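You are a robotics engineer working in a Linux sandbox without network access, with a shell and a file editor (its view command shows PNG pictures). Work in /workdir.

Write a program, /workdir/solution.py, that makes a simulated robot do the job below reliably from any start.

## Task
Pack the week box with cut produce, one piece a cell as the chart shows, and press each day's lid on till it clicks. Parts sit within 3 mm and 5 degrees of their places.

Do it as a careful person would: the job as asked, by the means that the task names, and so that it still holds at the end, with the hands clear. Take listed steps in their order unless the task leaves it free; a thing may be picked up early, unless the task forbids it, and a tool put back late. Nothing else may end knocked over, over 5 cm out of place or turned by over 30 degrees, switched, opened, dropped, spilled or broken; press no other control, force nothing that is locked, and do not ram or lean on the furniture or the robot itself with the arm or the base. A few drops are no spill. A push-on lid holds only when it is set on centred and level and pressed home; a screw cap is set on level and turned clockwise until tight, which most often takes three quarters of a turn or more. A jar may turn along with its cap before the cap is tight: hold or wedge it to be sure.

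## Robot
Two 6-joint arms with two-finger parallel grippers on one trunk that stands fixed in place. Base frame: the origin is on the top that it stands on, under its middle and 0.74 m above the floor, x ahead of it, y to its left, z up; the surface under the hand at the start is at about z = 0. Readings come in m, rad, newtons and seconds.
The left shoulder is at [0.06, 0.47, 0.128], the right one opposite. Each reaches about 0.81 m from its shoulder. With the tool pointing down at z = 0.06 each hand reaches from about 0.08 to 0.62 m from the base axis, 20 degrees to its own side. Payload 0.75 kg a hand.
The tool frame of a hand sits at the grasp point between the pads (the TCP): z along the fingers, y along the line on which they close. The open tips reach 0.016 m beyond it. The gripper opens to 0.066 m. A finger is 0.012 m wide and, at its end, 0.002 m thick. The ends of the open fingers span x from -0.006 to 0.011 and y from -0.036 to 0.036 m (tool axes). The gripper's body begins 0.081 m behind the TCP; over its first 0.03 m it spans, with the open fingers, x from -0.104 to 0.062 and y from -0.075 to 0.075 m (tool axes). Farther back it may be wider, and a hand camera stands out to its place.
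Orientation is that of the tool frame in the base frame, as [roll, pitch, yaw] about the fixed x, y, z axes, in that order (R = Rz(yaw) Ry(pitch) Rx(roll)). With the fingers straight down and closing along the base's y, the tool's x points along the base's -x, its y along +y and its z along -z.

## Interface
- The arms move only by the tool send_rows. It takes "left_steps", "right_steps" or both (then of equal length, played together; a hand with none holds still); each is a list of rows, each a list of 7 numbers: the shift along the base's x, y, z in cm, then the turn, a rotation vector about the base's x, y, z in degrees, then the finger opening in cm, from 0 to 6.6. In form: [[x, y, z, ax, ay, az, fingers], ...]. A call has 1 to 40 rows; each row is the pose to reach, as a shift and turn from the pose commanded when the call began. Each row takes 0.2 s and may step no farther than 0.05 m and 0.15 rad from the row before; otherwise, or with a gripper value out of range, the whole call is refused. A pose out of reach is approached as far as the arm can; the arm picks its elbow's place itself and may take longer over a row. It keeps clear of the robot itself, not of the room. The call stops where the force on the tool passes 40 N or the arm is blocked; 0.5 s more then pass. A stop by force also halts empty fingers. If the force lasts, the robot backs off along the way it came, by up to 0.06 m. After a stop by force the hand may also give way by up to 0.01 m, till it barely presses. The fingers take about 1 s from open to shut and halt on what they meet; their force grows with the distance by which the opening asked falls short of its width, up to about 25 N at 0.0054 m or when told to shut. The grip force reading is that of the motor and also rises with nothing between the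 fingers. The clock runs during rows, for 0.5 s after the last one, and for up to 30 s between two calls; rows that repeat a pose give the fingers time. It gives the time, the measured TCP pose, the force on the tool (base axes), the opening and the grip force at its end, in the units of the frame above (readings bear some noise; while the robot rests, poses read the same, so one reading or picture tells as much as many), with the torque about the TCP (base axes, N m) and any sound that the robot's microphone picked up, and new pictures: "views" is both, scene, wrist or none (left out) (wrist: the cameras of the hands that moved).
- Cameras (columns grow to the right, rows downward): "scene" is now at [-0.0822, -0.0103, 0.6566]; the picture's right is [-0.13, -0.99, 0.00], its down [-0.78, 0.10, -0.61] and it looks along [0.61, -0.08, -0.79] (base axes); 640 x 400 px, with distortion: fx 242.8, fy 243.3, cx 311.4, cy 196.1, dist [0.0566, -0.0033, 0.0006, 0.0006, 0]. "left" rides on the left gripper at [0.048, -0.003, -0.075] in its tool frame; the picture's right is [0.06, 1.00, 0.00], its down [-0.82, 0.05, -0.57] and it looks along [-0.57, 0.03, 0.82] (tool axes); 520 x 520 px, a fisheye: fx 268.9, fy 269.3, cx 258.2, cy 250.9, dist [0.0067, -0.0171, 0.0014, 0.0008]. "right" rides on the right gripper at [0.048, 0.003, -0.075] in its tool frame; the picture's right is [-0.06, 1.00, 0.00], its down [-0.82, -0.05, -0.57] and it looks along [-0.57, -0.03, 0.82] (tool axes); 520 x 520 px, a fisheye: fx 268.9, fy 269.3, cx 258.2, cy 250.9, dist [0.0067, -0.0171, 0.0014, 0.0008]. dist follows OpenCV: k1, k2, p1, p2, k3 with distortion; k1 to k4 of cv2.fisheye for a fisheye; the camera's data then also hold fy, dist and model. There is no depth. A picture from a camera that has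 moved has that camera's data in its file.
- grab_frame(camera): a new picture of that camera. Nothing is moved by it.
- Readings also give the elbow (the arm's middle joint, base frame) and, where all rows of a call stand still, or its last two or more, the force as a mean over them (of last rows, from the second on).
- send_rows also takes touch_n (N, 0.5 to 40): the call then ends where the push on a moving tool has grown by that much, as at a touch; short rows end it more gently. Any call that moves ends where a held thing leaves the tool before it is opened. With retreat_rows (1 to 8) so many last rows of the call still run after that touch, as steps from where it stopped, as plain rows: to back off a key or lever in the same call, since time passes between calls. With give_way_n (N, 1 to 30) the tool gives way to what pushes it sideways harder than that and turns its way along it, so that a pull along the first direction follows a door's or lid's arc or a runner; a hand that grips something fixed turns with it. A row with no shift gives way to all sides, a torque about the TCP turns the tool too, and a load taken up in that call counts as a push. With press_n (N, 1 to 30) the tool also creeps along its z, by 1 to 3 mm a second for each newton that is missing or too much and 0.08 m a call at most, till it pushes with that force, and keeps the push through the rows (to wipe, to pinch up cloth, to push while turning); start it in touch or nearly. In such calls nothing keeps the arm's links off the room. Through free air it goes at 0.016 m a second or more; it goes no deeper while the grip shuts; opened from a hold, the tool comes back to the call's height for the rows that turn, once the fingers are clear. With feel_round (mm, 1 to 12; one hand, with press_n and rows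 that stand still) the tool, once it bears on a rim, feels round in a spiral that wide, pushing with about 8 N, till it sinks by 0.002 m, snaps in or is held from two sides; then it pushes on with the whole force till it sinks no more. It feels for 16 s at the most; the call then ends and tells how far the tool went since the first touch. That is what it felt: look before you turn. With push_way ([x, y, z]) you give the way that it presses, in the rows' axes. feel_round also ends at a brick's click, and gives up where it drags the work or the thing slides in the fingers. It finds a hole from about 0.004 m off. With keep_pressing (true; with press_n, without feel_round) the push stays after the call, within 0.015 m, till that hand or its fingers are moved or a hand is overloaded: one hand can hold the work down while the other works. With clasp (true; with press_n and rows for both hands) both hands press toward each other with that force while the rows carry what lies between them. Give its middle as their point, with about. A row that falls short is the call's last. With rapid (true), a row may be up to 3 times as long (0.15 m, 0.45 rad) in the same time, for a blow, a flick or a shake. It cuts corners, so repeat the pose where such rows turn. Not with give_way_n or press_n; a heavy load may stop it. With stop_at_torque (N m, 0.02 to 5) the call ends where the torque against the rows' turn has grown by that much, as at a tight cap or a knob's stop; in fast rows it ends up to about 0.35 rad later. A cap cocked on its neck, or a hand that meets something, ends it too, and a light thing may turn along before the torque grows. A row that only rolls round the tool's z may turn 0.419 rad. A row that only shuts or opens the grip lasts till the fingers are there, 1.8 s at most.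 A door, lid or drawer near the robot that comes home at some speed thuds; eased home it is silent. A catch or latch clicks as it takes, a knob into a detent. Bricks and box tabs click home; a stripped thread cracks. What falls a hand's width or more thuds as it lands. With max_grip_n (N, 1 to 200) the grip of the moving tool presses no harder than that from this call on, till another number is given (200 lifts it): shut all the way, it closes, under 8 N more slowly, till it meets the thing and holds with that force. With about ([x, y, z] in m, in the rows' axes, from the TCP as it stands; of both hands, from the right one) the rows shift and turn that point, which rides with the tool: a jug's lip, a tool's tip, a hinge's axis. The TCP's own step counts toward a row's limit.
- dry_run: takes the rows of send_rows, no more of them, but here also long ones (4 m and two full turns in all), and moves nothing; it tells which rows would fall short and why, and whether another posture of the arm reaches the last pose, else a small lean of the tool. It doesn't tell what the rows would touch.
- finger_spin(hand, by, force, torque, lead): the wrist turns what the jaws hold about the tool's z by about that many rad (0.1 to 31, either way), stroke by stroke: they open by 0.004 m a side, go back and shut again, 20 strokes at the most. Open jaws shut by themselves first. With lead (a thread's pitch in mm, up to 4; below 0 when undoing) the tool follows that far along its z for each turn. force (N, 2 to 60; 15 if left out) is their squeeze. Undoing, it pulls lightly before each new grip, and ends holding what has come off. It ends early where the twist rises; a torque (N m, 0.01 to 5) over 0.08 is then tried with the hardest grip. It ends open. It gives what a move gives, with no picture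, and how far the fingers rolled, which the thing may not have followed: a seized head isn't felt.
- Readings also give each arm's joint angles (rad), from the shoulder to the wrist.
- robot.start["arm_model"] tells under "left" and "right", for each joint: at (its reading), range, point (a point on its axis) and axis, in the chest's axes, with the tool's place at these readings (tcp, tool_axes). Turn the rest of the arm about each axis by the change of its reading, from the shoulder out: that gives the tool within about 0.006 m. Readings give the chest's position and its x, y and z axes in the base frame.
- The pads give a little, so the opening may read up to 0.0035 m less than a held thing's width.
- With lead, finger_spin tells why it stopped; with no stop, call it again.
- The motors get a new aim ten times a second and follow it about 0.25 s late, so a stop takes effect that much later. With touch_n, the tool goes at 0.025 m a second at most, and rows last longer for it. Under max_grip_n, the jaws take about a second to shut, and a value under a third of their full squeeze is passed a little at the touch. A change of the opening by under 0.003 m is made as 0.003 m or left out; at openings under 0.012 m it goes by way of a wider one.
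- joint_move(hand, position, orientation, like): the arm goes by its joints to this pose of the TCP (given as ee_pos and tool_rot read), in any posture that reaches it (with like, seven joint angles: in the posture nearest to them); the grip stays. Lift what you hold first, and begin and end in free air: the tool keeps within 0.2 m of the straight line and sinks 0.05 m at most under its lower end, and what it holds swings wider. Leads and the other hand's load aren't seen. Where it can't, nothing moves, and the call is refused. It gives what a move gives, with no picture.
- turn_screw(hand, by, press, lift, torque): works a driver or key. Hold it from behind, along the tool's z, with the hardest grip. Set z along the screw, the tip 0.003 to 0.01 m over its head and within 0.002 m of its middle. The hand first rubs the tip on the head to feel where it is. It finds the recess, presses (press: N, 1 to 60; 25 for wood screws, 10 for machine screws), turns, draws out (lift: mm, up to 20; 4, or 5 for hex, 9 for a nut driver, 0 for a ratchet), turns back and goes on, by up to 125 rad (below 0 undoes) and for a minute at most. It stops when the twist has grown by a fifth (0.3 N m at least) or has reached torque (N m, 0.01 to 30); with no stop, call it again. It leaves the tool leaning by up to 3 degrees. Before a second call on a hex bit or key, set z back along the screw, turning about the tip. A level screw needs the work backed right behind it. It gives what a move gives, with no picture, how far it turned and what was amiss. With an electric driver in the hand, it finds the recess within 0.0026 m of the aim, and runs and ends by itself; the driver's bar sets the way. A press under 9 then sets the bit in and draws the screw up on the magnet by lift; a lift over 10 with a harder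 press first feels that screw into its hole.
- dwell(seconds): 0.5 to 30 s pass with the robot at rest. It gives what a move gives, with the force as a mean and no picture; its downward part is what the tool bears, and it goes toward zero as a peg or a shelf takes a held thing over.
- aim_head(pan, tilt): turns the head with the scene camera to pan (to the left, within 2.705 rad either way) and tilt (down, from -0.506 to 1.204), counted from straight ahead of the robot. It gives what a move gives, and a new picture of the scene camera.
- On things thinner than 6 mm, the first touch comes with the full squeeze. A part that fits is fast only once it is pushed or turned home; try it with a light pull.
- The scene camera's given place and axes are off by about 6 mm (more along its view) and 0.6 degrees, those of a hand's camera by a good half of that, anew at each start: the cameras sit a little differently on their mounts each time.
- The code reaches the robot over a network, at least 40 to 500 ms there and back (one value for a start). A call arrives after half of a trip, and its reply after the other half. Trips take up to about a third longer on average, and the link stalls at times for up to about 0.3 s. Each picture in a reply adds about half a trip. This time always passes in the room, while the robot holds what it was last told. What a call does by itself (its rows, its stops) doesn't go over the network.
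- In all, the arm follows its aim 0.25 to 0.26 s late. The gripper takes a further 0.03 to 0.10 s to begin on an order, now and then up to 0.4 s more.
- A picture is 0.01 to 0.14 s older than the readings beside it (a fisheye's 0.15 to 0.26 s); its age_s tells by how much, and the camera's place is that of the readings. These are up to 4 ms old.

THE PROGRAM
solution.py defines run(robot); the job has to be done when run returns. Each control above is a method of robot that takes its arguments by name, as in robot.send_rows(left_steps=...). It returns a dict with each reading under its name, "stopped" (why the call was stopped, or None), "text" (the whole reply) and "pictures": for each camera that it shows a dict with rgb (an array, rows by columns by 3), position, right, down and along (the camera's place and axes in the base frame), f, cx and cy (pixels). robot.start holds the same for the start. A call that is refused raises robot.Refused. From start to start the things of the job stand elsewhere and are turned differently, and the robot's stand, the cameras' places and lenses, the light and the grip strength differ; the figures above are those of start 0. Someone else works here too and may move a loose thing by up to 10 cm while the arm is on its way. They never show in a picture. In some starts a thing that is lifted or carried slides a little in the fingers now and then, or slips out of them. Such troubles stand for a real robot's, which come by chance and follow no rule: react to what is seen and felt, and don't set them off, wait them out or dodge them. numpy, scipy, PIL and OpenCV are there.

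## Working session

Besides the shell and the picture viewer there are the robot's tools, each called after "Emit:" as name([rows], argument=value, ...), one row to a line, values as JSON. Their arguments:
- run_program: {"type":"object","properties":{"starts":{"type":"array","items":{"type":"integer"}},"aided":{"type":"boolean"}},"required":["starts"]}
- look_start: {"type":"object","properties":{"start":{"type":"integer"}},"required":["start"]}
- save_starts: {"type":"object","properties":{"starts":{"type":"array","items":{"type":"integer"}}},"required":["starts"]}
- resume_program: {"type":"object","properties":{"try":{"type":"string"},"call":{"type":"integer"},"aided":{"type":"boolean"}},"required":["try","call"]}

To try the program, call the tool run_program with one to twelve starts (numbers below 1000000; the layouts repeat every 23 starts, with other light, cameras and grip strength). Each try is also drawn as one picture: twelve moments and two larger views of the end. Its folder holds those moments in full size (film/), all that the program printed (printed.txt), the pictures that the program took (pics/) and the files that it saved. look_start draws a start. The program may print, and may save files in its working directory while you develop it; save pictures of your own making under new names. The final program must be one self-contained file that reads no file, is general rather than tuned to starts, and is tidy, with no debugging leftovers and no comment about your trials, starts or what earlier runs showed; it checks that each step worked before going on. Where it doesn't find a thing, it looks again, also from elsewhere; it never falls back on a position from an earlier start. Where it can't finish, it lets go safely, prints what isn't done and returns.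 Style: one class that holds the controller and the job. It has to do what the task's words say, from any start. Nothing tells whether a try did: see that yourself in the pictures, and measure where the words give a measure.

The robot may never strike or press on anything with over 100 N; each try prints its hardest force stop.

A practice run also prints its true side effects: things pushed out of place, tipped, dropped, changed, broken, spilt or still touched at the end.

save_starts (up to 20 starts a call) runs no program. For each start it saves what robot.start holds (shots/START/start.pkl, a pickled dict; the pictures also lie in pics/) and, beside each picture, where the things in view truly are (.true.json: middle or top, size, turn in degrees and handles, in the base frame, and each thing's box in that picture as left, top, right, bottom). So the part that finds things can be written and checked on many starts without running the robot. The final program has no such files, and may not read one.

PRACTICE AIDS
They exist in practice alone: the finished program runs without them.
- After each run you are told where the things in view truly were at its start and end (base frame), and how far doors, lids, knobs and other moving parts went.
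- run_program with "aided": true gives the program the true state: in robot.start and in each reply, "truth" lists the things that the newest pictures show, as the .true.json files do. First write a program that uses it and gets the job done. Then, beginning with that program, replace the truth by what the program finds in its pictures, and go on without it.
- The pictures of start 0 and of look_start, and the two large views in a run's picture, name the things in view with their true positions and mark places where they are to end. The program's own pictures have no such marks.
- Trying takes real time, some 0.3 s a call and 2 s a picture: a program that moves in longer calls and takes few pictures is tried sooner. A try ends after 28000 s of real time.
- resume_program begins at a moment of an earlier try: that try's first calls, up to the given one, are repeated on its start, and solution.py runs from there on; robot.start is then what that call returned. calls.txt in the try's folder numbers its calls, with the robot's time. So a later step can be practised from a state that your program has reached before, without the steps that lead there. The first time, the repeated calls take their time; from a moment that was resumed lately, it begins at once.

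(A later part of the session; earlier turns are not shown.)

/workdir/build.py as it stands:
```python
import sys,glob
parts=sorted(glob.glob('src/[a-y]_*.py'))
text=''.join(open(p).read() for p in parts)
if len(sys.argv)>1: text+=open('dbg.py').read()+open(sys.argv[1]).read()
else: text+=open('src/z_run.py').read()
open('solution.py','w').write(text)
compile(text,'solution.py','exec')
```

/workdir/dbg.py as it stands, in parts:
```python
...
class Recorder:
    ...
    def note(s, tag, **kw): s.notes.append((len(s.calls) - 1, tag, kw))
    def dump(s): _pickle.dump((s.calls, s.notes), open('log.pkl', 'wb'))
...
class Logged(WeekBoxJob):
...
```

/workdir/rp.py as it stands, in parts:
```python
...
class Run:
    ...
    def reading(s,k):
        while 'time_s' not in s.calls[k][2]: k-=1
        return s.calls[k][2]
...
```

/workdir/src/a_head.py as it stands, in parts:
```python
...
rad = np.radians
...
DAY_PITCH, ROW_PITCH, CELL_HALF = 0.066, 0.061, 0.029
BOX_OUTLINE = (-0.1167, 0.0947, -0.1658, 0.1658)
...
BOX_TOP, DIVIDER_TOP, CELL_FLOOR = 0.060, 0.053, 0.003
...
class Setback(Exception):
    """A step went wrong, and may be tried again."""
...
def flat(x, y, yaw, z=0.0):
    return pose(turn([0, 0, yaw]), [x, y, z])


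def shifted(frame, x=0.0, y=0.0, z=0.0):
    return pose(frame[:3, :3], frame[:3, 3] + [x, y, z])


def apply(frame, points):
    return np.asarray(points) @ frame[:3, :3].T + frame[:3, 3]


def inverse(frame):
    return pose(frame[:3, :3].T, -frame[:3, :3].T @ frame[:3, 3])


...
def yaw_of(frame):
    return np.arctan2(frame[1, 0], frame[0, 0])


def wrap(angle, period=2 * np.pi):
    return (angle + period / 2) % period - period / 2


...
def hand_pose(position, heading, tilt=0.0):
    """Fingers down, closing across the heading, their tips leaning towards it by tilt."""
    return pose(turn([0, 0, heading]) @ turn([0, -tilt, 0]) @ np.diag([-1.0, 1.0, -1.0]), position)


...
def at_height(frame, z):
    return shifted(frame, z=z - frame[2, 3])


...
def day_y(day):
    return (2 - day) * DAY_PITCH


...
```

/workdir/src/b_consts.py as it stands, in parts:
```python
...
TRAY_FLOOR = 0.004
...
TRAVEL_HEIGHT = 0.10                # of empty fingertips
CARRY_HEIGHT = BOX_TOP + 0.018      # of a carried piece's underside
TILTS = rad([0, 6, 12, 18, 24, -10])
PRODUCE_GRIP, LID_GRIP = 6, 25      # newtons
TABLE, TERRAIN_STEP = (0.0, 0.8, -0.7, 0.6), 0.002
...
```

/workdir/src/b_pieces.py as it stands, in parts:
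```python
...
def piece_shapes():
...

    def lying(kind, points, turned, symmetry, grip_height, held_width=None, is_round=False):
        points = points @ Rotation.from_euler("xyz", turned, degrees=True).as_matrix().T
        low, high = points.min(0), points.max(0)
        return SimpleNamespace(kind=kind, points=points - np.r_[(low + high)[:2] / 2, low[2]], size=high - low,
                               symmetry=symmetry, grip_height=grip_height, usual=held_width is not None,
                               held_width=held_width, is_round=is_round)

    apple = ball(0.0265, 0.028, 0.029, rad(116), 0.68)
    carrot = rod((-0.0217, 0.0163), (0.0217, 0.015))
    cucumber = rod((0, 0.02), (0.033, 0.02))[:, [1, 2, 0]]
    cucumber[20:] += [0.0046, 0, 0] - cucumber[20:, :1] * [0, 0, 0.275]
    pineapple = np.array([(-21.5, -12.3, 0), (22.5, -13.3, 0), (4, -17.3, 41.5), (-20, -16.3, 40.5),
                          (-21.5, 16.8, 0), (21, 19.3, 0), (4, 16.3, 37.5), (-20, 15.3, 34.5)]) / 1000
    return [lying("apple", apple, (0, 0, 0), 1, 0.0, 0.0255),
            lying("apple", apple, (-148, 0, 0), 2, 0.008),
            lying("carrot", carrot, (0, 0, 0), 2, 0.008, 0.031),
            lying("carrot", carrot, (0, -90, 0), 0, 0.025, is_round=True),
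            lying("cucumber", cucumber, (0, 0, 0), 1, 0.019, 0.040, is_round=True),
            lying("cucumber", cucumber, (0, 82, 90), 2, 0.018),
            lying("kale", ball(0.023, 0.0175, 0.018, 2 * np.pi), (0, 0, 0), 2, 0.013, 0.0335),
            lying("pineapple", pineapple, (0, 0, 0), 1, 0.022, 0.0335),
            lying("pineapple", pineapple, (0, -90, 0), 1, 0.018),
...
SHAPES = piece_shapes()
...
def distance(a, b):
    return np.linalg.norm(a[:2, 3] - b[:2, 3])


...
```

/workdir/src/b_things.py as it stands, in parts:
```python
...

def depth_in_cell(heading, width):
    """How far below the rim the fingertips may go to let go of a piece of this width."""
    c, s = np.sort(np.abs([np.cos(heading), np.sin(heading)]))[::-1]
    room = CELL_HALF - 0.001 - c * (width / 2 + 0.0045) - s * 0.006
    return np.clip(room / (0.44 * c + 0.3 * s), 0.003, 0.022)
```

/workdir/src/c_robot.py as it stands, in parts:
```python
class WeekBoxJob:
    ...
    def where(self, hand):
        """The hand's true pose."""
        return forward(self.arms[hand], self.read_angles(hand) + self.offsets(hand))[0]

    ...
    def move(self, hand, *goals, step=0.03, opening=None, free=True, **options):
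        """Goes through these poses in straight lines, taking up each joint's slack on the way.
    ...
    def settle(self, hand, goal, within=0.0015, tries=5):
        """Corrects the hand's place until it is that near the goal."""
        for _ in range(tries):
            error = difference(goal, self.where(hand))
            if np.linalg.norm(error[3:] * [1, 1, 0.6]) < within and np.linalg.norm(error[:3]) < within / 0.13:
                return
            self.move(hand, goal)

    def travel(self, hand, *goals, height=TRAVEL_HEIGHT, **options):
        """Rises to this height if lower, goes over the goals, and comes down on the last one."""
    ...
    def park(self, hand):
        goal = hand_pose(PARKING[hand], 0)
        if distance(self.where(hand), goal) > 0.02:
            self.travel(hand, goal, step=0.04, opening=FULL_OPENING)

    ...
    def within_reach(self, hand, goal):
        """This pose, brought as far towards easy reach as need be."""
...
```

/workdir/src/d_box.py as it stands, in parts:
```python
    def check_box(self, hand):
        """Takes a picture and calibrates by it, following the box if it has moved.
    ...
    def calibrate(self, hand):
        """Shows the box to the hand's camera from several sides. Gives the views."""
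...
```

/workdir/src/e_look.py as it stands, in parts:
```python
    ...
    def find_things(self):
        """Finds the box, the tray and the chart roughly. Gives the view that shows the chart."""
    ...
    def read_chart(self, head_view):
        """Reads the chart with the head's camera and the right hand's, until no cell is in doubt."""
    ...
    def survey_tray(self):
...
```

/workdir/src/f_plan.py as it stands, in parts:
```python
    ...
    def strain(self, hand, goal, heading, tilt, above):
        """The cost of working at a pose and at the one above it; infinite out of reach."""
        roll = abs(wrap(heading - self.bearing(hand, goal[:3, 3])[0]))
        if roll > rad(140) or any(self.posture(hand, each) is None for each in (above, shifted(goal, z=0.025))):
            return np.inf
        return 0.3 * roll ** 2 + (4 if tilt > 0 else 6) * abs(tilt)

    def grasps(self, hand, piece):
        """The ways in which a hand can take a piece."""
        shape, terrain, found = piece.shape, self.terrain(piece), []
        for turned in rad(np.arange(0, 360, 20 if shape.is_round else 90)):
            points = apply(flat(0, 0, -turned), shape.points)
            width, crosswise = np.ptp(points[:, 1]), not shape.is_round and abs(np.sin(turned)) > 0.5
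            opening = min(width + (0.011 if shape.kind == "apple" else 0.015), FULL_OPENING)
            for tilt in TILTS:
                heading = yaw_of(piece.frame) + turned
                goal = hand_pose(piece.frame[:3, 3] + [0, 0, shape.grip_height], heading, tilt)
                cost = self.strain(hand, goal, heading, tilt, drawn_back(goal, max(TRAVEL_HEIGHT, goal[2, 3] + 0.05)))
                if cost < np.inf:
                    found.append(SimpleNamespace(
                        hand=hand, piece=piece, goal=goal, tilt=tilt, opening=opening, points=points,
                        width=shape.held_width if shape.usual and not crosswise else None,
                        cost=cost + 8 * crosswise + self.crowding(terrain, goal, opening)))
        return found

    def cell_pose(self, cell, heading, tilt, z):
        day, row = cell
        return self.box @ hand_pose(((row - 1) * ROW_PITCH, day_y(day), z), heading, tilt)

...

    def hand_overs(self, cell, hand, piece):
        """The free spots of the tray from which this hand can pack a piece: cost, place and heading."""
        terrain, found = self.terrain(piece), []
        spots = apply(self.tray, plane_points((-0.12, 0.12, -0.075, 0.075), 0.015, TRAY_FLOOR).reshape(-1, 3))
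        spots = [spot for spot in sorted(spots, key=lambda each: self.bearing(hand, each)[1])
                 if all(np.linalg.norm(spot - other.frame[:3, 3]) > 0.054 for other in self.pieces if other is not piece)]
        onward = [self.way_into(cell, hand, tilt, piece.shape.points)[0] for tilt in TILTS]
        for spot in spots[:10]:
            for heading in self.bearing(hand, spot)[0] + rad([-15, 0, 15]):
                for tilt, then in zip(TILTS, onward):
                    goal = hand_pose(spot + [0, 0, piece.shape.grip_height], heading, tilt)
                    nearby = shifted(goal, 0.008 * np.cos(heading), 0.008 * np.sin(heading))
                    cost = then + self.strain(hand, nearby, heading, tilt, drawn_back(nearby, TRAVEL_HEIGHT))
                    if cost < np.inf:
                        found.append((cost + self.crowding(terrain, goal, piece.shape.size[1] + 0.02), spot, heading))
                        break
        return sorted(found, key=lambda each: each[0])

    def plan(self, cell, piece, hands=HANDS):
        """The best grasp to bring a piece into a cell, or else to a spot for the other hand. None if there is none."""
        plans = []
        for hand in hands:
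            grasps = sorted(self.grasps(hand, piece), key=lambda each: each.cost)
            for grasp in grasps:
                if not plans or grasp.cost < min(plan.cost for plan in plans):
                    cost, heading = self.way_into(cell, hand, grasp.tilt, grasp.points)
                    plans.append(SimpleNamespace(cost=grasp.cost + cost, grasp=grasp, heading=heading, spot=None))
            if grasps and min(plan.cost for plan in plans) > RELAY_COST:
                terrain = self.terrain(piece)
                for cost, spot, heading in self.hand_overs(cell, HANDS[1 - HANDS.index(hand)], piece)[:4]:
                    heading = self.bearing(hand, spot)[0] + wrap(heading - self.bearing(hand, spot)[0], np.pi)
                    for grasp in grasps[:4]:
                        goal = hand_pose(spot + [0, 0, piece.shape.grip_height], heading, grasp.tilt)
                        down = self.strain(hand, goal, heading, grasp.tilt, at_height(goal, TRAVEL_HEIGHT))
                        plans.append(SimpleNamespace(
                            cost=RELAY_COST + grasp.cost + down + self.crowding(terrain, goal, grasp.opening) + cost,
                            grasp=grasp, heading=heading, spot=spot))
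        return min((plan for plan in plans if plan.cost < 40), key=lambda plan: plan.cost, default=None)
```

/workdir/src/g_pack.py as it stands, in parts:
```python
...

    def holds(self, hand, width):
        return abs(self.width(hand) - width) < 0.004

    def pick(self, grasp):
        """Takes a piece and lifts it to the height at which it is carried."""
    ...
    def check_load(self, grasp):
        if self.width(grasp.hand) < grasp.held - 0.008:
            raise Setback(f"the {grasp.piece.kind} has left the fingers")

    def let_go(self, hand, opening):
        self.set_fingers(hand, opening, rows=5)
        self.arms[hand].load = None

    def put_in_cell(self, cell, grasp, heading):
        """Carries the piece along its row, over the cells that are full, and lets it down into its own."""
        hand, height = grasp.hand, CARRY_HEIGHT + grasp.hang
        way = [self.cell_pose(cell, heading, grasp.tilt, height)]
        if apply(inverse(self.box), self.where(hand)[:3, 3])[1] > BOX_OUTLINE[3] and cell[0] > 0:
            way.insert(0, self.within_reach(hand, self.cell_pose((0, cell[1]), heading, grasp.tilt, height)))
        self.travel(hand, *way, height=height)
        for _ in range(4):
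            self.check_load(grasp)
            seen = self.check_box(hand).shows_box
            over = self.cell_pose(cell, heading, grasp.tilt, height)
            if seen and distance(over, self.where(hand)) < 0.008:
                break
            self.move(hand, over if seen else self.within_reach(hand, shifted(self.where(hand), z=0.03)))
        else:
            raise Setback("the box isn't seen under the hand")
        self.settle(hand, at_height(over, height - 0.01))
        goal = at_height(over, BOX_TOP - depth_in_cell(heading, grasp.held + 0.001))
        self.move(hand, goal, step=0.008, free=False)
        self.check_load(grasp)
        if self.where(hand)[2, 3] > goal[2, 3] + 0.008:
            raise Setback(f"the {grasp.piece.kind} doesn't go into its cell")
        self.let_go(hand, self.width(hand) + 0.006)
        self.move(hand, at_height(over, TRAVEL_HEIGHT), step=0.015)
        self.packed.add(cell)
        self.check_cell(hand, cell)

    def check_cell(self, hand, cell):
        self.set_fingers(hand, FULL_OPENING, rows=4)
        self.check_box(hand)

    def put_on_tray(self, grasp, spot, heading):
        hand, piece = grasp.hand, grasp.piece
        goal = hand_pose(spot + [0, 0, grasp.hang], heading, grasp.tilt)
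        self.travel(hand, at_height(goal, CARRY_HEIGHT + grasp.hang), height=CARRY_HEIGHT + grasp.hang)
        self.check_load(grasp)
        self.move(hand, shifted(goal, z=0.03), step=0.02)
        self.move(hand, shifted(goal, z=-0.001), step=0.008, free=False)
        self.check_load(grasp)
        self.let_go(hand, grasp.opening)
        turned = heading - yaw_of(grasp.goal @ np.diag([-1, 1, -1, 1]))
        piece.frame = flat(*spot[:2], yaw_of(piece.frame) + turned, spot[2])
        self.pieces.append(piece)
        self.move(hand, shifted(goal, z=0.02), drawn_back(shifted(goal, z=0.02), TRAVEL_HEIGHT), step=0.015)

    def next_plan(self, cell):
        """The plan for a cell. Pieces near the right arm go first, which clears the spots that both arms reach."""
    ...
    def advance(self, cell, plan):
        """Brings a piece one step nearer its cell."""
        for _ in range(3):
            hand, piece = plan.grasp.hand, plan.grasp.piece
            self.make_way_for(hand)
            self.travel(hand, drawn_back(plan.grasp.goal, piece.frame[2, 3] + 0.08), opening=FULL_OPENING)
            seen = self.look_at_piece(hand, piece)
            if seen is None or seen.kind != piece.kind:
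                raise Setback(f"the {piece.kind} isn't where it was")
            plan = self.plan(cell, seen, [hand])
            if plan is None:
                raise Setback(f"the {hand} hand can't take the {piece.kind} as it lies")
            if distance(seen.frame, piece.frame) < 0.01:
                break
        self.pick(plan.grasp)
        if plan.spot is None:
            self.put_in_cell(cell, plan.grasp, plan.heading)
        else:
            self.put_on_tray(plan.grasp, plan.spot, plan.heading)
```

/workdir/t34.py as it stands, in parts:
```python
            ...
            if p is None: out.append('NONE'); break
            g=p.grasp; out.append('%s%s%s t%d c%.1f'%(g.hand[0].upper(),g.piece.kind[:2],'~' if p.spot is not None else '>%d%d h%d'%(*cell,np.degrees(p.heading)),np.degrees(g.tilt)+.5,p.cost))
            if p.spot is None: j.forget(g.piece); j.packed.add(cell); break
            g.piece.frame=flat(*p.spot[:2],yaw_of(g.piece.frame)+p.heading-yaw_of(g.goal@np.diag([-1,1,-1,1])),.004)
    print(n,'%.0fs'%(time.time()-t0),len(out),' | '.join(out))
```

```bash
cd /workdir && python3 - <<'EOF'
s=open('src/b_pieces.py').read()
s=s.replace('''held_width=None, is_round=False):
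        points = points @ Rotation.from_euler("xyz", turned, degrees=True).as_matrix().T
        low, high = points.min(0), points.max(0)
        return SimpleNamespace(kind=kind, points=points - np.r_[(low + high)[:2] / 2, low[2]], size=high - low,
                               symmetry=symmetry, grip_height=grip_height, usual=held_width is not None,
                               held_width=held_width, is_round=is_round)
''','''held_width=None, is_round=False, rolls=0):
        points = resting(points, turned)
        return SimpleNamespace(kind=kind, points=points, held=resting(points, (rolls, 0, 0)), size=np.ptp(points, axis=0),
                               symmetry=symmetry, grip_height=grip_height, usual=held_width is not None,
                               held_width=held_width, is_round=is_round)
''')
s=s.replace('''    def lying(''','''    def resting(points, turned):
        points = points @ Rotation.from_euler("xyz", turned, degrees=True).as_matrix().T
        return points - np.r_[(points.min(0) + points.max(0))[:2] / 2, points[:, 2].min()]

    def lying(''')
s=s.replace("1, 0.0, 0.0255)","1, 0.0, 0.0255, rolls=-26)")
open('src/b_pieces.py','w').write(s)

s=open('src/f_plan.py').read()
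s=s.replace('''            points = apply(flat(0, 0, -turned), shape.points)
            width, crosswise = np.ptp(points[:, 1]), not shape.is_round and abs(np.sin(turned)) > 0.5
''','''            crosswise = not shape.is_round and abs(np.sin(turned)) > 0.5
            points = apply(flat(0, 0, -turned), shape.points if crosswise else shape.held)
            width = np.ptp(apply(flat(0, 0, -turned), shape.points)[:, 1])
''')
a=s.index('    def cell_pose'); b=s.index('    def hand_overs')
s=s[:a]+'''    def cell_frame(self, cell):
        day, row = cell
        return self.box @ flat((row - 1) * ROW_PITCH, day_y(day), 0)

    def way_into(self, cell, hand, tilt, points):
        """The cost of the best way to put a piece into a cell, and the hand's last pose in the cell's frame."""
        ways = []
        for heading in rad(np.arange(-180, 180, 45)):
            outline = apply(flat(0, 0, heading), points)[:, :2]
            shift = -0.35 * (outline.min(0) + outline.max(0))
            room = CELL_HALF - np.abs(outline + shift).max()
            depth = depth_in_cell(heading, np.ptp(points[:, 1]), np.abs(shift).max())
            inner = hand_pose((*shift, BOX_TOP - depth), heading, tilt)
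            goal = self.cell_frame(cell) @ inner
            cost = self.strain(hand, goal, heading + self.state[26], tilt, at_height(goal, TRAVEL_HEIGHT))
            ways.append((cost + 1000 * max(0.006 - room, 0) + 100 * max(0.012 - depth, 0), inner))
        return min(ways, key=lambda way: way[0])

'''+s[b:]
s=s.replace("tilt, piece.shape.points)[0]","tilt, piece.shape.held)[0]")
s=s.replace('''                    cost, heading = self.way_into(cell, hand, grasp.tilt, grasp.points)
                    plans.append(SimpleNamespace(cost=grasp.cost + cost, grasp=grasp, heading=heading, spot=None))''','''                    cost, inner = self.way_into(cell, hand, grasp.tilt, grasp.points)
                    plans.append(SimpleNamespace(cost=grasp.cost + cost, grasp=grasp, inner=inner, spot=None))''')
s=s.replace("grasp=grasp, heading=heading, spot=spot))","grasp=grasp, spot=goal))")
open('src/f_plan.py','w').write(s)

s=open('src/b_things.py').read()
s=s.replace("def depth_in_cell(heading, width):","def depth_in_cell(heading, width, off_centre):").replace("CELL_HALF - 0.001 - c","CELL_HALF - 0.001 - off_centre - c")
open('src/b_things.py','w').write(s)

s=open('src/g_pack.py').read()
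a=s.index('    def put_in_cell'); b=s.index('    def check_cell')
s=s[:a]+'''    def put_in_cell(self, cell, grasp, inner):
        """Carries the piece along its row, over the cells that are full, and lets it down into its own."""
        hand, height = grasp.hand, CARRY_HEIGHT + grasp.hang
        way = [at_height(self.cell_frame(cell) @ inner, height)]
        if apply(inverse(self.box), self.where(hand)[:3, 3])[1] > BOX_OUTLINE[3] and cell[0] > 0:
            way.insert(0, self.within_reach(hand, at_height(self.cell_frame((0, cell[1])) @ inner, height)))
        self.travel(hand, *way, height=height)
        for _ in range(4):
            self.check_load(grasp)
            seen = self.check_box(hand).shows_box
            goal = self.cell_frame(cell) @ inner
            if seen and distance(goal, self.where(hand)) < 0.008:
                break
            self.move(hand, at_height(goal, height) if seen else self.within_reach(hand, shifted(self.where(hand), z=0.03)))
        else:
            raise Setback("the box isn't seen under the hand")
        self.settle(hand, at_height(goal, height - 0.01))
        self.move(hand, goal, step=0.008, free=False)
        self.check_load(grasp)
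        if self.where(hand)[2, 3] > goal[2, 3] + 0.008:
            raise Setback(f"the {grasp.piece.kind} doesn't go into its cell")
        self.let_go(hand, self.width(hand) + 0.006)
        self.move(hand, at_height(goal, TRAVEL_HEIGHT), step=0.015)
        self.packed.add(cell)
        self.check_cell(hand, cell)

'''+s[b:]
s=s.replace('''    def put_on_tray(self, grasp, spot, heading):
        hand, piece = grasp.hand, grasp.piece
        goal = hand_pose(spot + [0, 0, grasp.hang], heading, grasp.tilt)
''','''    def put_on_tray(self, grasp, spot):
        hand, piece, goal = grasp.hand, grasp.piece, at_height(spot, TRAY_FLOOR + grasp.hang)
''')
s=s.replace('''        turned = heading - yaw_of(grasp.goal @ np.diag([-1, 1, -1, 1]))
        piece.frame = flat(*spot[:2], yaw_of(piece.frame) + turned, spot[2])
''','''        piece.frame = spot @ inverse(grasp.goal) @ piece.frame
''')
s=s.replace("plan.grasp, plan.heading)","plan.grasp, plan.inner)").replace("plan.spot, plan.heading)","plan.spot)")
s=s.replace('''    def holds(self, hand, width):
        return abs(self.width(hand) - width) < 0.004

''','')
open('src/g_pack.py','w').write(s)
s=open('t34.py').read()
s=s.replace("np.degrees(p.heading)","np.degrees(wrap(yaw_of(p.inner)+np.pi))").replace("flat(*p.spot[:2],yaw_of(g.piece.frame)+p.heading-yaw_of(g.goal@np.diag([-1,1,-1,1])),.004)","p.spot@inverse(g.goal)@g.piece.frame")
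open('t34.py','w').write(s)
EOF
python3 t34.py 2 3 4
cat >> dbg.py <<'EOF'
    def say(self, *a):
        self.robot.note('say', text=' '.join(str(x) for x in a))
    def true_near(self, kind, place):
        T = [t for t in self.robot.truth or [] if t['name'].startswith(kind)]
        return min(T, key=lambda t: np.linalg.norm(np.array(t['centre'][:2]) - place[:2])) if T else None
    def look_at_piece(self, hand, piece):
        seen = super().look_at_piece(hand, piece)
        self.robot.note('look', hand=hand, kind=piece.kind, was=piece.frame, seen=seen and (seen.kind, [i for i, s in enumerate(SHAPES) if s is seen.shape][0], seen.frame, seen.score))
        self.say('look', hand, piece.kind, seen and '%s%s %.2f off %.0f' % (seen.kind[:3], '' if seen.shape.usual else '*', seen.score, 1000 * distance(seen.frame, piece.frame)))
        return seen
    def pick(self, grasp):
        self.say('pick', grasp.hand, grasp.piece.kind, grasp.goal[:2, 3].round(3), 'h%.0f t%.0f' % (np.degrees(wrap(yaw_of(grasp.goal) + np.pi)), np.degrees(grasp.tilt)), 'c%.1f' % grasp.cost)
        super().pick(grasp); self.say('held %.1f hang %.1f' % (grasp.held * 1000, grasp.hang * 1000))
    def check_cell(self, hand, cell, *a):
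        r = super().check_cell(hand, cell, *a); self.robot.note('cell', cell=cell, kind=self.chart[cell]); self.say('cell', cell, r); return r
EOF
cat > e5.py <<'EOF'
def run(robot):
    np.set_printoptions(suppress=True,linewidth=200)
    R=Recorder(robot); j=Logged(R)
    try:
        hv=j.find_things(); j.calibrate('right'); j.read_chart(hv); j.calibrate('left'); j.survey_tray()
        print(len(j.pieces),min(p.score for p in j.pieces))
        for cell in j.chart:
            while cell not in j.packed:
                j.advance(cell,j.next_plan(cell))
        j.park('left'); j.park('right')
    except Exception as e: print(_tb.format_exc()[-500:])
    finally: R.dump(); print(len(j.packed),j.reading['time_s'],len(R.calls))
EOF
python3 build.py e5.py
```

```text
2 9s 24 Lap>00 h-45 t0 c5.2 | Lcu>01 h-45 t0 c0.3 | Lka>02 h-45 t12 c2.1 | Lpi>10 h-90 t12 c1.9 | Rap>11 h45 t24 c5.9 | Lca>12 h-90 t18 c2.6 | Lcu~ t0 c7.9 | Rcu>20 h45 t6 c1.1 | Lka~ t0 c8.1 | Rka>21 h45 t6 c0.8 | Lpi~ t0 c8.6 | Rpi>22 h90 t6 c1.0 | Lka~ t0 c8.1 | Rka>30 h45 t6 c0.8 | Lca~ t0 c8.4 | Rca>31 h90 t6 c1.0 | Lap~ t6 c11.3 | Rap>32 h45 t6 c3.2 | Lca~ t0 c8.3 | Rca>40 h90 t6 c1.0 | Lpi~ t0 c8.2 | Rpi>41 h0 t6 c1.0 | Lcu~ t0 c7.9 | Rcu>42 h45 t6 c1.1
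3 11s 25 Rap>00 h45 t12 c6.2 | Lcu>01 h-45 t6 c1.1 | Lka>02 h-45 t18 c2.9 | Lpi>10 h-90 t18 c2.7 | Lap>11 h-45 t24 c7.5 | Lca~ t0 c8.9 | Rca>12 h90 t12 c1.8 | Lcu~ t0 c8.7 | Rcu>20 h45 t12 c1.9 | Lka~ t0 c9.0 | Rka>21 h45 t12 c1.7 | Lpi~ t0 c9.4 | Rpi>22 h0 t12 c1.8 | Lka~ t0 c9.0 | Rka>30 h45 t12 c1.7 | Lca~ t0 c9.3 | Rca>31 h0 t12 c1.8 | Lap~ t6 c11.4 | Rap>32 h45 t12 c4.0 | Lca~ t0 c9.1 | Rca>40 h0 t12 c1.8 | Lpi~ t0 c9.0 | Rpi>41 h0 t12 c1.8 | Lcu~ t0 c8.7 | Rcu>42 h45 t12 c2.0
4 10s 25 Lap>00 h-45 t0 c5.1 | Lcu>01 h-45 t6 c1.1 | Lka>02 h-45 t12 c2.1 | Lpi>10 h-90 t12 c1.9 | Rap>11 h45 t24 c6.2 | Lca~ t0 c8.0 | Rca>12 h90 t12 c1.8 | Lcu~ t0 c7.8 | Rcu>20 h45 t12 c2.0 | Lka~ t0 c8.2 | Rka>21 h45 t12 c1.7 | Lpi~ t0 c8.5 | Rpi>22 h90 t12 c1.9 | Lka~ t0 c8.2 | Rka>30 h45 t12 c1.7 | Lca~ t0 c8.4 | Rca>31 h90 t12 c1.8 | Lap~ t0 c11.7 | Rap>32 h45 t12 c4.0 | Lca~ t0 c8.3 | Rca>40 h90 t12 c1.8 | Lpi~ t0 c8.2 | Rpi>41 h0 t12 c1.9 | Lcu~ t0 c7.8 | Rcu>42 h45 t12 c1.9
```

Emit:
run_program(starts=[1,2,9], aided=true)

```text
start 1: the program ran to its end; ended at 381 s after 150 calls; force stops 0; side effects: none; picture: runs/010_start1/film.png
truly, at the start (base frame, m): week box middle [0.323, -0.142, 0.03], turned -97.0 degrees; kale floret middle [0.472, 0.252, 0.023], turned -85.0 degrees; cucumber round middle [0.407, 0.252, 0.024], turned -69.0 degrees; apple wedge middle [0.215, 0.252, 0.018], turned -68.0 degrees; carrot stub middle [0.344, 0.25, 0.019], turned -89.0 degrees; apple wedge middle [0.215, 0.179, 0.018], turned -108.0 degrees; pineapple cube middle [0.281, 0.249, 0.025], turned -89.0 degrees; pineapple cube middle [0.281, 0.178, 0.025], turned -66.0 degrees; kale floret middle [0.473, 0.181, 0.023], turned -91.0 degrees; cucumber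 round middle [0.409, 0.18, 0.024], turned -103.0 degrees; apple wedge middle [0.218, 0.107, 0.018], turned -109.0 degrees; carrot stub middle [0.343, 0.18, 0.019], turned -111.0 degrees; kale floret middle [0.472, 0.107, 0.023], turned -108.0 degrees; cucumber round middle [0.407, 0.108, 0.024], turned -70.0 degrees; pineapple cube middle [0.278, 0.11, 0.025], turned -105.0 degrees; carrot stub middle [0.344, 0.109, 0.019], turned -70.0 degrees
truly, at the end (base frame, m): week box middle [0.323, -0.142, 0.03], turned -97.0 degrees; kale floret middle [0.472, 0.252, 0.023], turned -85.0 degrees; cucumber round middle [0.407, 0.253, 0.023], turned -69.0 degrees; apple wedge middle [0.215, 0.253, 0.018], turned -68.0 degrees; carrot stub middle [0.344, 0.25, 0.019], turned -90.0 degrees; apple wedge middle [0.343, -0.08, 0.018], turned 121.0 degrees; pineapple cube middle [0.281, 0.25, 0.024], turned -90.0 degrees; pineapple cube middle [0.28, 0.179, 0.024], turned -66.0 degrees; kale floret middle [0.472, 0.181, 0.023], turned -91.0 degrees; cucumber round middle [0.401, 0.18, 0.023], turned -106.0 degrees; apple wedge middle [0.291, -0.004, 0.018], turned -141.0 degrees; carrot stub middle [0.343, 0.18, 0.019], turned -111.0 degrees; kale floret middle [0.412, -0.023, 0.023], turned -57.0 degrees; cucumber round middle [0.351, -0.014, 0.024], turned -66.0 degrees; pineapple cube middle [0.283, -0.071, 0.025], turned 170.0 degrees; carrot stub middle [0.402, -0.086, 0.019], turned -98.0 degrees
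15 0.66200054
0.025), max(CARRY_HEIGHT, floor + 0.03) + grasp.hang),
    ~~~~~~~~~^^^^^^^^^^^^^^^^^^^^^^^^^^^^^^^^^^^^^^^^^^^^^^^^^^^^^^^^^^^^^^^^^^^^^^^^^^^^^^^^^^^^^^^^^^^^^^^^^^^^^^^^^^^^^^^^
              step=0.015)
              ^^^^^^^^^^^
  File "solution.py", line 823, in move
    raise Setback(f"the {hand} hand was stopped: {self.reading['stopped']}")
<run_path>.Setback: the left hand was stopped: stopped in row 8 (left hand): the held thing left the tool; the commanded pose is now the measured one

6 381.1 151

start 2: the program ran to its end; ended at 274 s after 130 calls; force stops 0; side effects: none; picture: runs/010_start2/film.png
truly, at the start (base frame, m): week box middle [0.248, -0.162, 0.03], turned -86.0 degrees; kale floret middle [0.486, 0.228, 0.023], turned -86.0 degrees; cucumber round middle [0.421, 0.23, 0.024], turned -70.0 degrees; apple wedge middle [0.229, 0.235, 0.018], turned -69.0 degrees; carrot stub middle [0.357, 0.229, 0.019], turned -91.0 degrees; apple wedge middle [0.227, 0.161, 0.018], turned -109.0 degrees; pineapple cube middle [0.295, 0.23, 0.025], turned -91.0 degrees; pineapple cube middle [0.293, 0.159, 0.025], turned -67.0 degrees; kale floret middle [0.485, 0.157, 0.023], turned -92.0 degrees; cucumber round middle [0.421, 0.158, 0.024], turned -105.0 degrees; apple wedge middle [0.228, 0.09, 0.018], turned -110.0 degrees; carrot stub middle [0.355, 0.159, 0.019], turned -112.0 degrees; kale floret middle [0.482, 0.083, 0.023], turned -109.0 degrees; cucumber round middle [0.417, 0.086, 0.024], turned -71.0 degrees; pineapple cube middle [0.289, 0.091, 0.025], turned -106.0 degrees; carrot stub middle [0.355, 0.089, 0.019], turned -71.0 degrees
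truly, at the end (base frame, m): week box middle [0.248, -0.162, 0.03], turned -86.0 degrees; kale floret middle [0.486, 0.228, 0.023], turned -86.0 degrees; cucumber round middle [0.421, 0.23, 0.024], turned -70.0 degrees; apple wedge middle [0.229, 0.234, 0.018], turned -69.0 degrees; carrot stub middle [0.357, 0.229, 0.019], turned -91.0 degrees; apple wedge middle [0.251, -0.098, 0.018], turned -88.0 degrees; pineapple cube middle [0.295, 0.23, 0.024], turned -91.0 degrees; pineapple cube middle [0.294, 0.158, 0.024], turned -65.0 degrees; kale floret middle [0.485, 0.157, 0.023], turned -92.0 degrees; cucumber round middle [0.421, 0.158, 0.024], turned -105.0 degrees; apple wedge middle [0.191, -0.031, 0.018], turned -132.0 degrees; carrot stub middle [0.355, 0.159, 0.019], turned -112.0 degrees; kale floret middle [0.303, -0.038, 0.021], turned -35.0 degrees; cucumber round middle [0.252, -0.034, 0.024], turned -59.0 degrees; pineapple cube middle [0.194, -0.099, 0.025], turned -179.0 degrees; carrot stub middle [0.314, -0.016, 0.051], turned -145.0 degrees
15 0.56361115
avel
    self.move(hand, *[each for each in way if each is not start and each is not goals[-1]], goals[-1], **options)
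    ~~~~~~~~~^^^^^^^^^^^^^^^^^^^^^^^^^^^^^^^^^^^^^^^^^^^^^^^^^^^^^^^^^^^^^^^^^^^^^^^^^^^^^^^^^^^^^^^^^^^^^^^^^^^^
  File "solution.py", line 823, in move
    raise Setback(f"the {hand} hand was stopped: {self.reading['stopped']}")
<run_path>.Setback: the left hand was stopped: stopped in row 9 (left hand): the held thing left the tool; the commanded pose is now the measured one

5 274.4 131

start 9: the program ran to its end; ended at 322 s after 150 calls; force stops 0; side effects: none; picture: runs/010_start9/film.png
truly, at the start (base frame, m): week box middle [0.334, -0.258, 0.03], turned -87.0 degrees; kale floret middle [0.478, 0.153, 0.023], turned -87.0 degrees; cucumber round middle [0.412, 0.155, 0.024], turned -70.0 degrees; apple wedge middle [0.22, 0.161, 0.018], turned -69.0 degrees; carrot stub middle [0.349, 0.154, 0.019], turned -91.0 degrees; apple wedge middle [0.219, 0.087, 0.018], turned -110.0 degrees; pineapple cube middle [0.286, 0.156, 0.025], turned -91.0 degrees; pineapple cube middle [0.284, 0.085, 0.025], turned -68.0 degrees; kale floret middle [0.476, 0.081, 0.023], turned -93.0 degrees; cucumber round middle [0.412, 0.083, 0.024], turned -105.0 degrees; apple wedge middle [0.219, 0.016, 0.018], turned -110.0 degrees; carrot stub middle [0.347, 0.084, 0.019], turned -113.0 degrees; kale floret middle [0.473, 0.008, 0.023], turned -109.0 degrees; cucumber round middle [0.408, 0.01, 0.024], turned -72.0 degrees; pineapple cube middle [0.279, 0.016, 0.025], turned -107.0 degrees; carrot stub middle [0.345, 0.014, 0.019], turned -71.0 degrees
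truly, at the end (base frame, m): week box middle [0.333, -0.259, 0.03], turned -87.0 degrees; kale floret middle [0.477, 0.153, 0.023], turned -87.0 degrees; cucumber round middle [0.412, 0.155, 0.024], turned -70.0 degrees; apple wedge middle [0.22, 0.161, 0.018], turned -69.0 degrees; carrot stub middle [0.348, 0.155, 0.019], turned -91.0 degrees; apple wedge middle [0.343, -0.19, 0.018], turned -134.0 degrees; pineapple cube middle [0.286, 0.156, 0.025], turned -91.0 degrees; pineapple cube middle [0.284, 0.086, 0.025], turned -69.0 degrees; kale floret middle [0.404, 0.057, 0.023], turned -115.0 degrees; cucumber round middle [0.281, -0.261, 0.024], turned -89.0 degrees; apple wedge middle [0.284, -0.135, 0.018], turned -146.0 degrees; carrot stub middle [0.346, 0.084, 0.019], turned -113.0 degrees; kale floret middle [0.398, -0.121, 0.023], turned -142.0 degrees; cucumber round middle [0.336, -0.128, 0.024], turned -74.0 degrees; pineapple cube middle [0.279, -0.196, 0.025], turned 3.0 degrees; carrot stub middle [0.403, -0.19, 0.019], turned -179.0 degrees
15 0.7261399
Traceback (most recent call last):
  File "solution.py", line 1383, in run
    j.advance(cell,j.next_plan(cell))
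    ~~~~~~~~~^^^^^^^^^^^^^^^^^^^^^^^^
  File "solution.py", line 1316, in advance
    raise Setback(f"the {piece.kind} isn't where it was")
<run_path>.Setback: the kale isn't where it was

7 321.3 151
```

```bash
cd /workdir && cat > lg.py <<'EOF'
import pickle,sys,glob,numpy as np
d=glob.glob('runs/'+sys.argv[1]+'*')[0] if not sys.argv[1].startswith('runs') else sys.argv[1]
d='runs/'+sys.argv[1] if glob.glob('runs/'+sys.argv[1]) else d
calls,notes=pickle.load(open(d+'/log.pkl','rb')); a=int(sys.argv[2]) if len(sys.argv)>2 else 0; b=int(sys.argv[3]) if len(sys.argv)>3 else 10**6
full=len(sys.argv)>4
for k,(n,kw,r) in enumerate(calls):
    if not a<=k<=b: continue
    if full and 'time_s' in r and n!='grab_frame':
        h='left' if 'left_steps' in kw else 'right'
        print(k,n,h[0],len(kw.get(h+'_steps',[])),{x:y for x,y in kw.items() if 'steps' not in x} or '','t%.1f'%r['time_s'],r[h+'_ee_pos'],'w%.1f g%.1f'%(r[h+'_grip_width']*1000,r[h+'_grip_force']),r[h+'_contact_force'],r.get('stopped') or '',r.get('sound') or r.get('sounds') or '')
    elif r.get('stopped'): print(k,'STOP',r['stopped'][:70])
    for c,t,x in notes:
        if c==k and t=='say': print(k,'  ',x['text'])
        if c==k and t=='fit' and full: print(k,'   fit %.2f n%d s%.0f'%(x['share'],x['in_view'],x['surprise']))
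EOF
python3 lg.py 010_start1; python3 lg.py 010_start1 140 160 f;  python3 lg.py 010_start2 112 160 f; python3 - <<'EOF'
import pickle
calls,notes=pickle.load(open('/workdir/runs/010_start2/log.pkl','rb'))
print(calls[-1][2]['text'][:900]); print(calls[-1][2].keys())
EOF
```

```text
37    look right apple app 0.73 off 2
37    pick right apple [0.222 0.111] h75 t12 c3.0
44    held 25.7 hang 1.6
52    cell (0, 0) None
55    look left cucumber cuc 0.81 off 3
55    pick left cucumber [0.412 0.116] h-55 t6 c0.4
60    held 40.0 hang 19.6
69    cell (0, 1) None
71    look left kale kal 0.70 off 1
71    pick left kale [0.477 0.118] h-105 t18 c1.6
75    held 33.5 hang 13.5
83    cell (0, 2) None
85    look left pineapple pin 0.89 off 5
85    pick left pineapple [0.288 0.115] h-10 t12 c1.0
90    held 33.5 hang 22.2
98    cell (1, 0) None
100    look left apple app 0.76 off 1
100    pick left apple [0.22  0.183] h70 t18 c3.2
105    held 25.7 hang 2.7
113    cell (1, 1) None
115    look left carrot car 0.89 off 1
115    pick left carrot [0.348 0.118] h-70 t0 c0.0
119    held 30.5 hang 9.6
127    look right carrot car 0.91 off 1
127    pick right carrot [0.229 0.112] h90 t12 c0.9
132    held 30.2 hang 10.4
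141    cell (1, 2) None
144    look left cucumber cuc 0.77 off 2
144    pick left cucumber [0.416 0.186] h-65 t24 c1.7
150 STOP stopped in row 8 (left hand): the held thing left the tool; the comman
140 send_rows r 4  t353.1 [0.4072, -0.0919, 0.1133] w65.9 g0.0 [2.6, 3.5, 0.5]  
141    fit 0.83 n451 s1
141    cell (1, 2) None
142 send_rows r 21  t359.7 [0.2365, -0.4343, 0.2504] w65.9 g0.1 [-2.2, 0.2, -0.5]  
143 send_rows l 13  t363.3 [0.3779, 0.2008, 0.0965] w65.6 g0.0 [-1.7, 0.6, -1.9]  
144    look left cucumber cuc 0.77 off 2
144    pick left cucumber [0.416 0.186] h-65 t24 c1.7
145 send_rows l 12  t368.2 [0.4068, 0.2002, 0.0663] w57.5 g0.1 [-1.1, 1.0, -3.1]  
146 send_rows l 4  t369.9 [0.4082, 0.1993, 0.0666] w57.5 g0.0 [-1.2, 1.5, -1.4]  
147 send_rows l 4  t371.7 [0.4084, 0.1969, 0.0689] w57.5 g0.2 [4.9, -2.1, 0.1]  
148 send_rows l 6  t373.8 [0.4125, 0.1893, 0.0382] w57.5 g0.1 [-1.3, 0.5, -3.1]  
149 send_rows l 8 {'max_grip_n': 6} t377.5 [0.413, 0.1886, 0.0385] w41.8 g4.8 [-0.2, 0.1, -1.1]  
150 send_rows l 9  t381.1 [0.4037, 0.204, 0.1153] w12.7 g0.1 [-3.1, 0.8, -1.3] stopped in row 8 (left hand): the held thing left the tool; the commanded pose is now the measured one 
112 send_rows l 4  t236.1 [0.2289, 0.1635, 0.0221] w51.5 g0.0 [0.7, -2.4, -2.3]  
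113 send_rows l 8 {'max_grip_n': 6} t240.1 [0.2287, 0.1632, 0.0227] w25.6 g3.6 [0.7, -1.0, -0.4]  
114 send_rows l 9  t242.6 [0.2309, 0.1716, 0.1] w25.6 g3.5 [2.6, -2.0, 0.7]  
114    held 25.6 hang 2.3
115 send_rows l 13  t245.9 [0.2531, -0.0926, 0.0943] w25.6 g3.6 [-2.7, 7.2, -1.3]  
116    fit 0.86 n496 s1
117 send_rows l 4  t247.7 [0.2557, -0.0903, 0.0817] w25.6 g3.3 [-3.5, 8.9, -3.8]  
118 send_rows l 4  t249.2 [0.2562, -0.0914, 0.0874] w25.6 g3.7 [-4.6, 12.0, -3.1]  
119 send_rows l 8  t251.6 [0.2553, -0.0925, 0.0556] w25.9 g4.1 [3.1, -5.1, 1.9]  
120 send_rows l 5  t253.5 [0.2557, -0.0932, 0.0551] w31.7 g0.2 [2.5, -7.7, 1.0]  
121 send_rows l 8  t255.8 [0.255, -0.0929, 0.1134] w31.7 g0.1 [4.5, -12.4, 2.4]  
122 send_rows l 4  t257.7 [0.2551, -0.0932, 0.1118] w65.6 g0.1 [5.9, -14.4, 4.0]  
123    fit 0.90 n840 s0
123    cell (1, 1) None
124 send_rows l 13  t261.5 [0.3425, 0.1158, 0.1032] w65.6 g0.1 [-1.7, 1.5, -1.8]  
125    fit 0.94 n354 s1
125    look left carrot car 0.77 off 2
125    pick left carrot [0.352 0.089] h-70 t18 c1.3
126 send_rows l 5  t263.9 [0.349, 0.1057, 0.0615] w49.9 g0.1 [-1.2, -0.1, -0.9]  
127 send_rows l 6  t265.8 [0.3536, 0.0977, 0.0263] w46.7 g0.1 [-0.5, 2.8, -1.6]  
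128 send_rows l 8 {'max_grip_n': 6} t269.1 [0.3538, 0.0974, 0.0268] w31.0 g5.4 [-0.7, 1.9, 0.1]  
129 send_rows l 9  t271.6 [0.3479, 0.1111, 0.1001] w31.0 g5.2 [-0.3, 0.4, -1.2]  
129    held 31.0 hang 7.2
130 send_rows l 11  t274.4 [0.3145, -0.0843, 0.0984] w13.1 g0.0 [-2.7, 5.4, -1.6] stopped in row 9 (left hand): the held thing left the tool; the commanded pose is now the measured one 
time_s: 274.4
left_ee_pos: [0.3145, -0.0843, 0.0984]
left_tool_rot: [3.138, 0.309, 1.56]
left_contact_force: [-2.7, 5.4, -1.6]
left_wrist_torque: [-0.03, -0.06, 0.03]
left_grip_width: 0.0131
left_grip_force: 0.0
left_joint angles: [1.094, 0.794, 0.0, 0.801, 0.145, 1.274, -0.51]
left_elbow: [0.177, 0.243, 0.296]
right_ee_pos: [0.2478, -0.4149, 0.2488]
right_tool_rot: [3.117, 0.005, 3.131]
right_contact_force: [0.1, 0.0, -0.4]
right_wrist_torque: [0.01, -0.02, 0.04]
right_grip_width: 0.0659
right_grip_force: 0.1
right_joint angles: [0.262, -0.546, 0.0, 2.007, 0.023, 1.67, 0.274]
right_elbow: [-0.041, -0.497, 0.4152]
left joints allow a turn about the tool's z of: [2.443, -3.491]
chest position: [-0.0, -0.0001, 0.1279]
chest axes: [[1.0, 0.0, 0.0], [0.0, 1.0, 0.0], [0.0, 0.0, 1.0]]
head pan, tilt: [-0.428, 0.99]
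stopped in row 9 (left hand): the held thing left the tool; the commanded pose 
dict_keys(['stopped', 'text', 'time_s', 'left_ee_pos', 'left_tool_rot', 'left_contact_force', 'left_wrist_torque', 'left_grip_width', 'left_grip_force', 'left_joint angles', 'left_elbow', 'right_ee_pos', 'right_tool_rot', 'right_contact_force', 'right_wrist_torque', 'right_grip_width', 'right_grip_force', 'right_joint angles', 'right_elbow', "left joints allow a turn about the tool's z of", 'chest position', 'chest axes', 'head pan, tilt', 'stopped in row 9 (left hand)', 'truth', 'pictures'])
```

View /workdir/runs/010_start2/film.png

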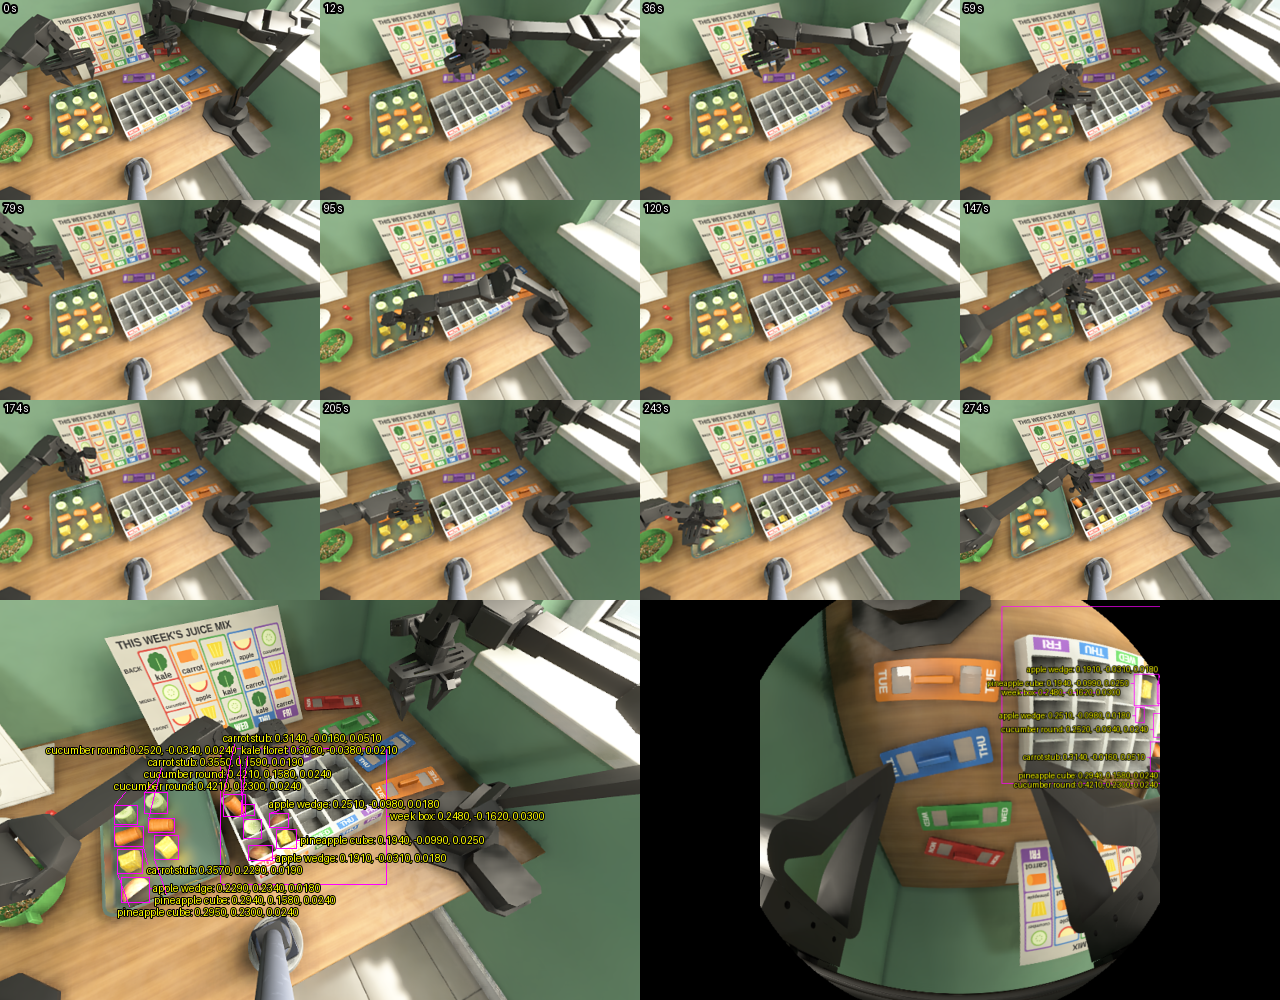

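```bash
cd /workdir && sed -i 's/PRODUCE_GRIP, LID_GRIP = 6, 25/PRODUCE_GRIP, LID_GRIP = 15, 25/' src/b_consts.py && python3 build.py e5.py
```

```text
(no output)
```

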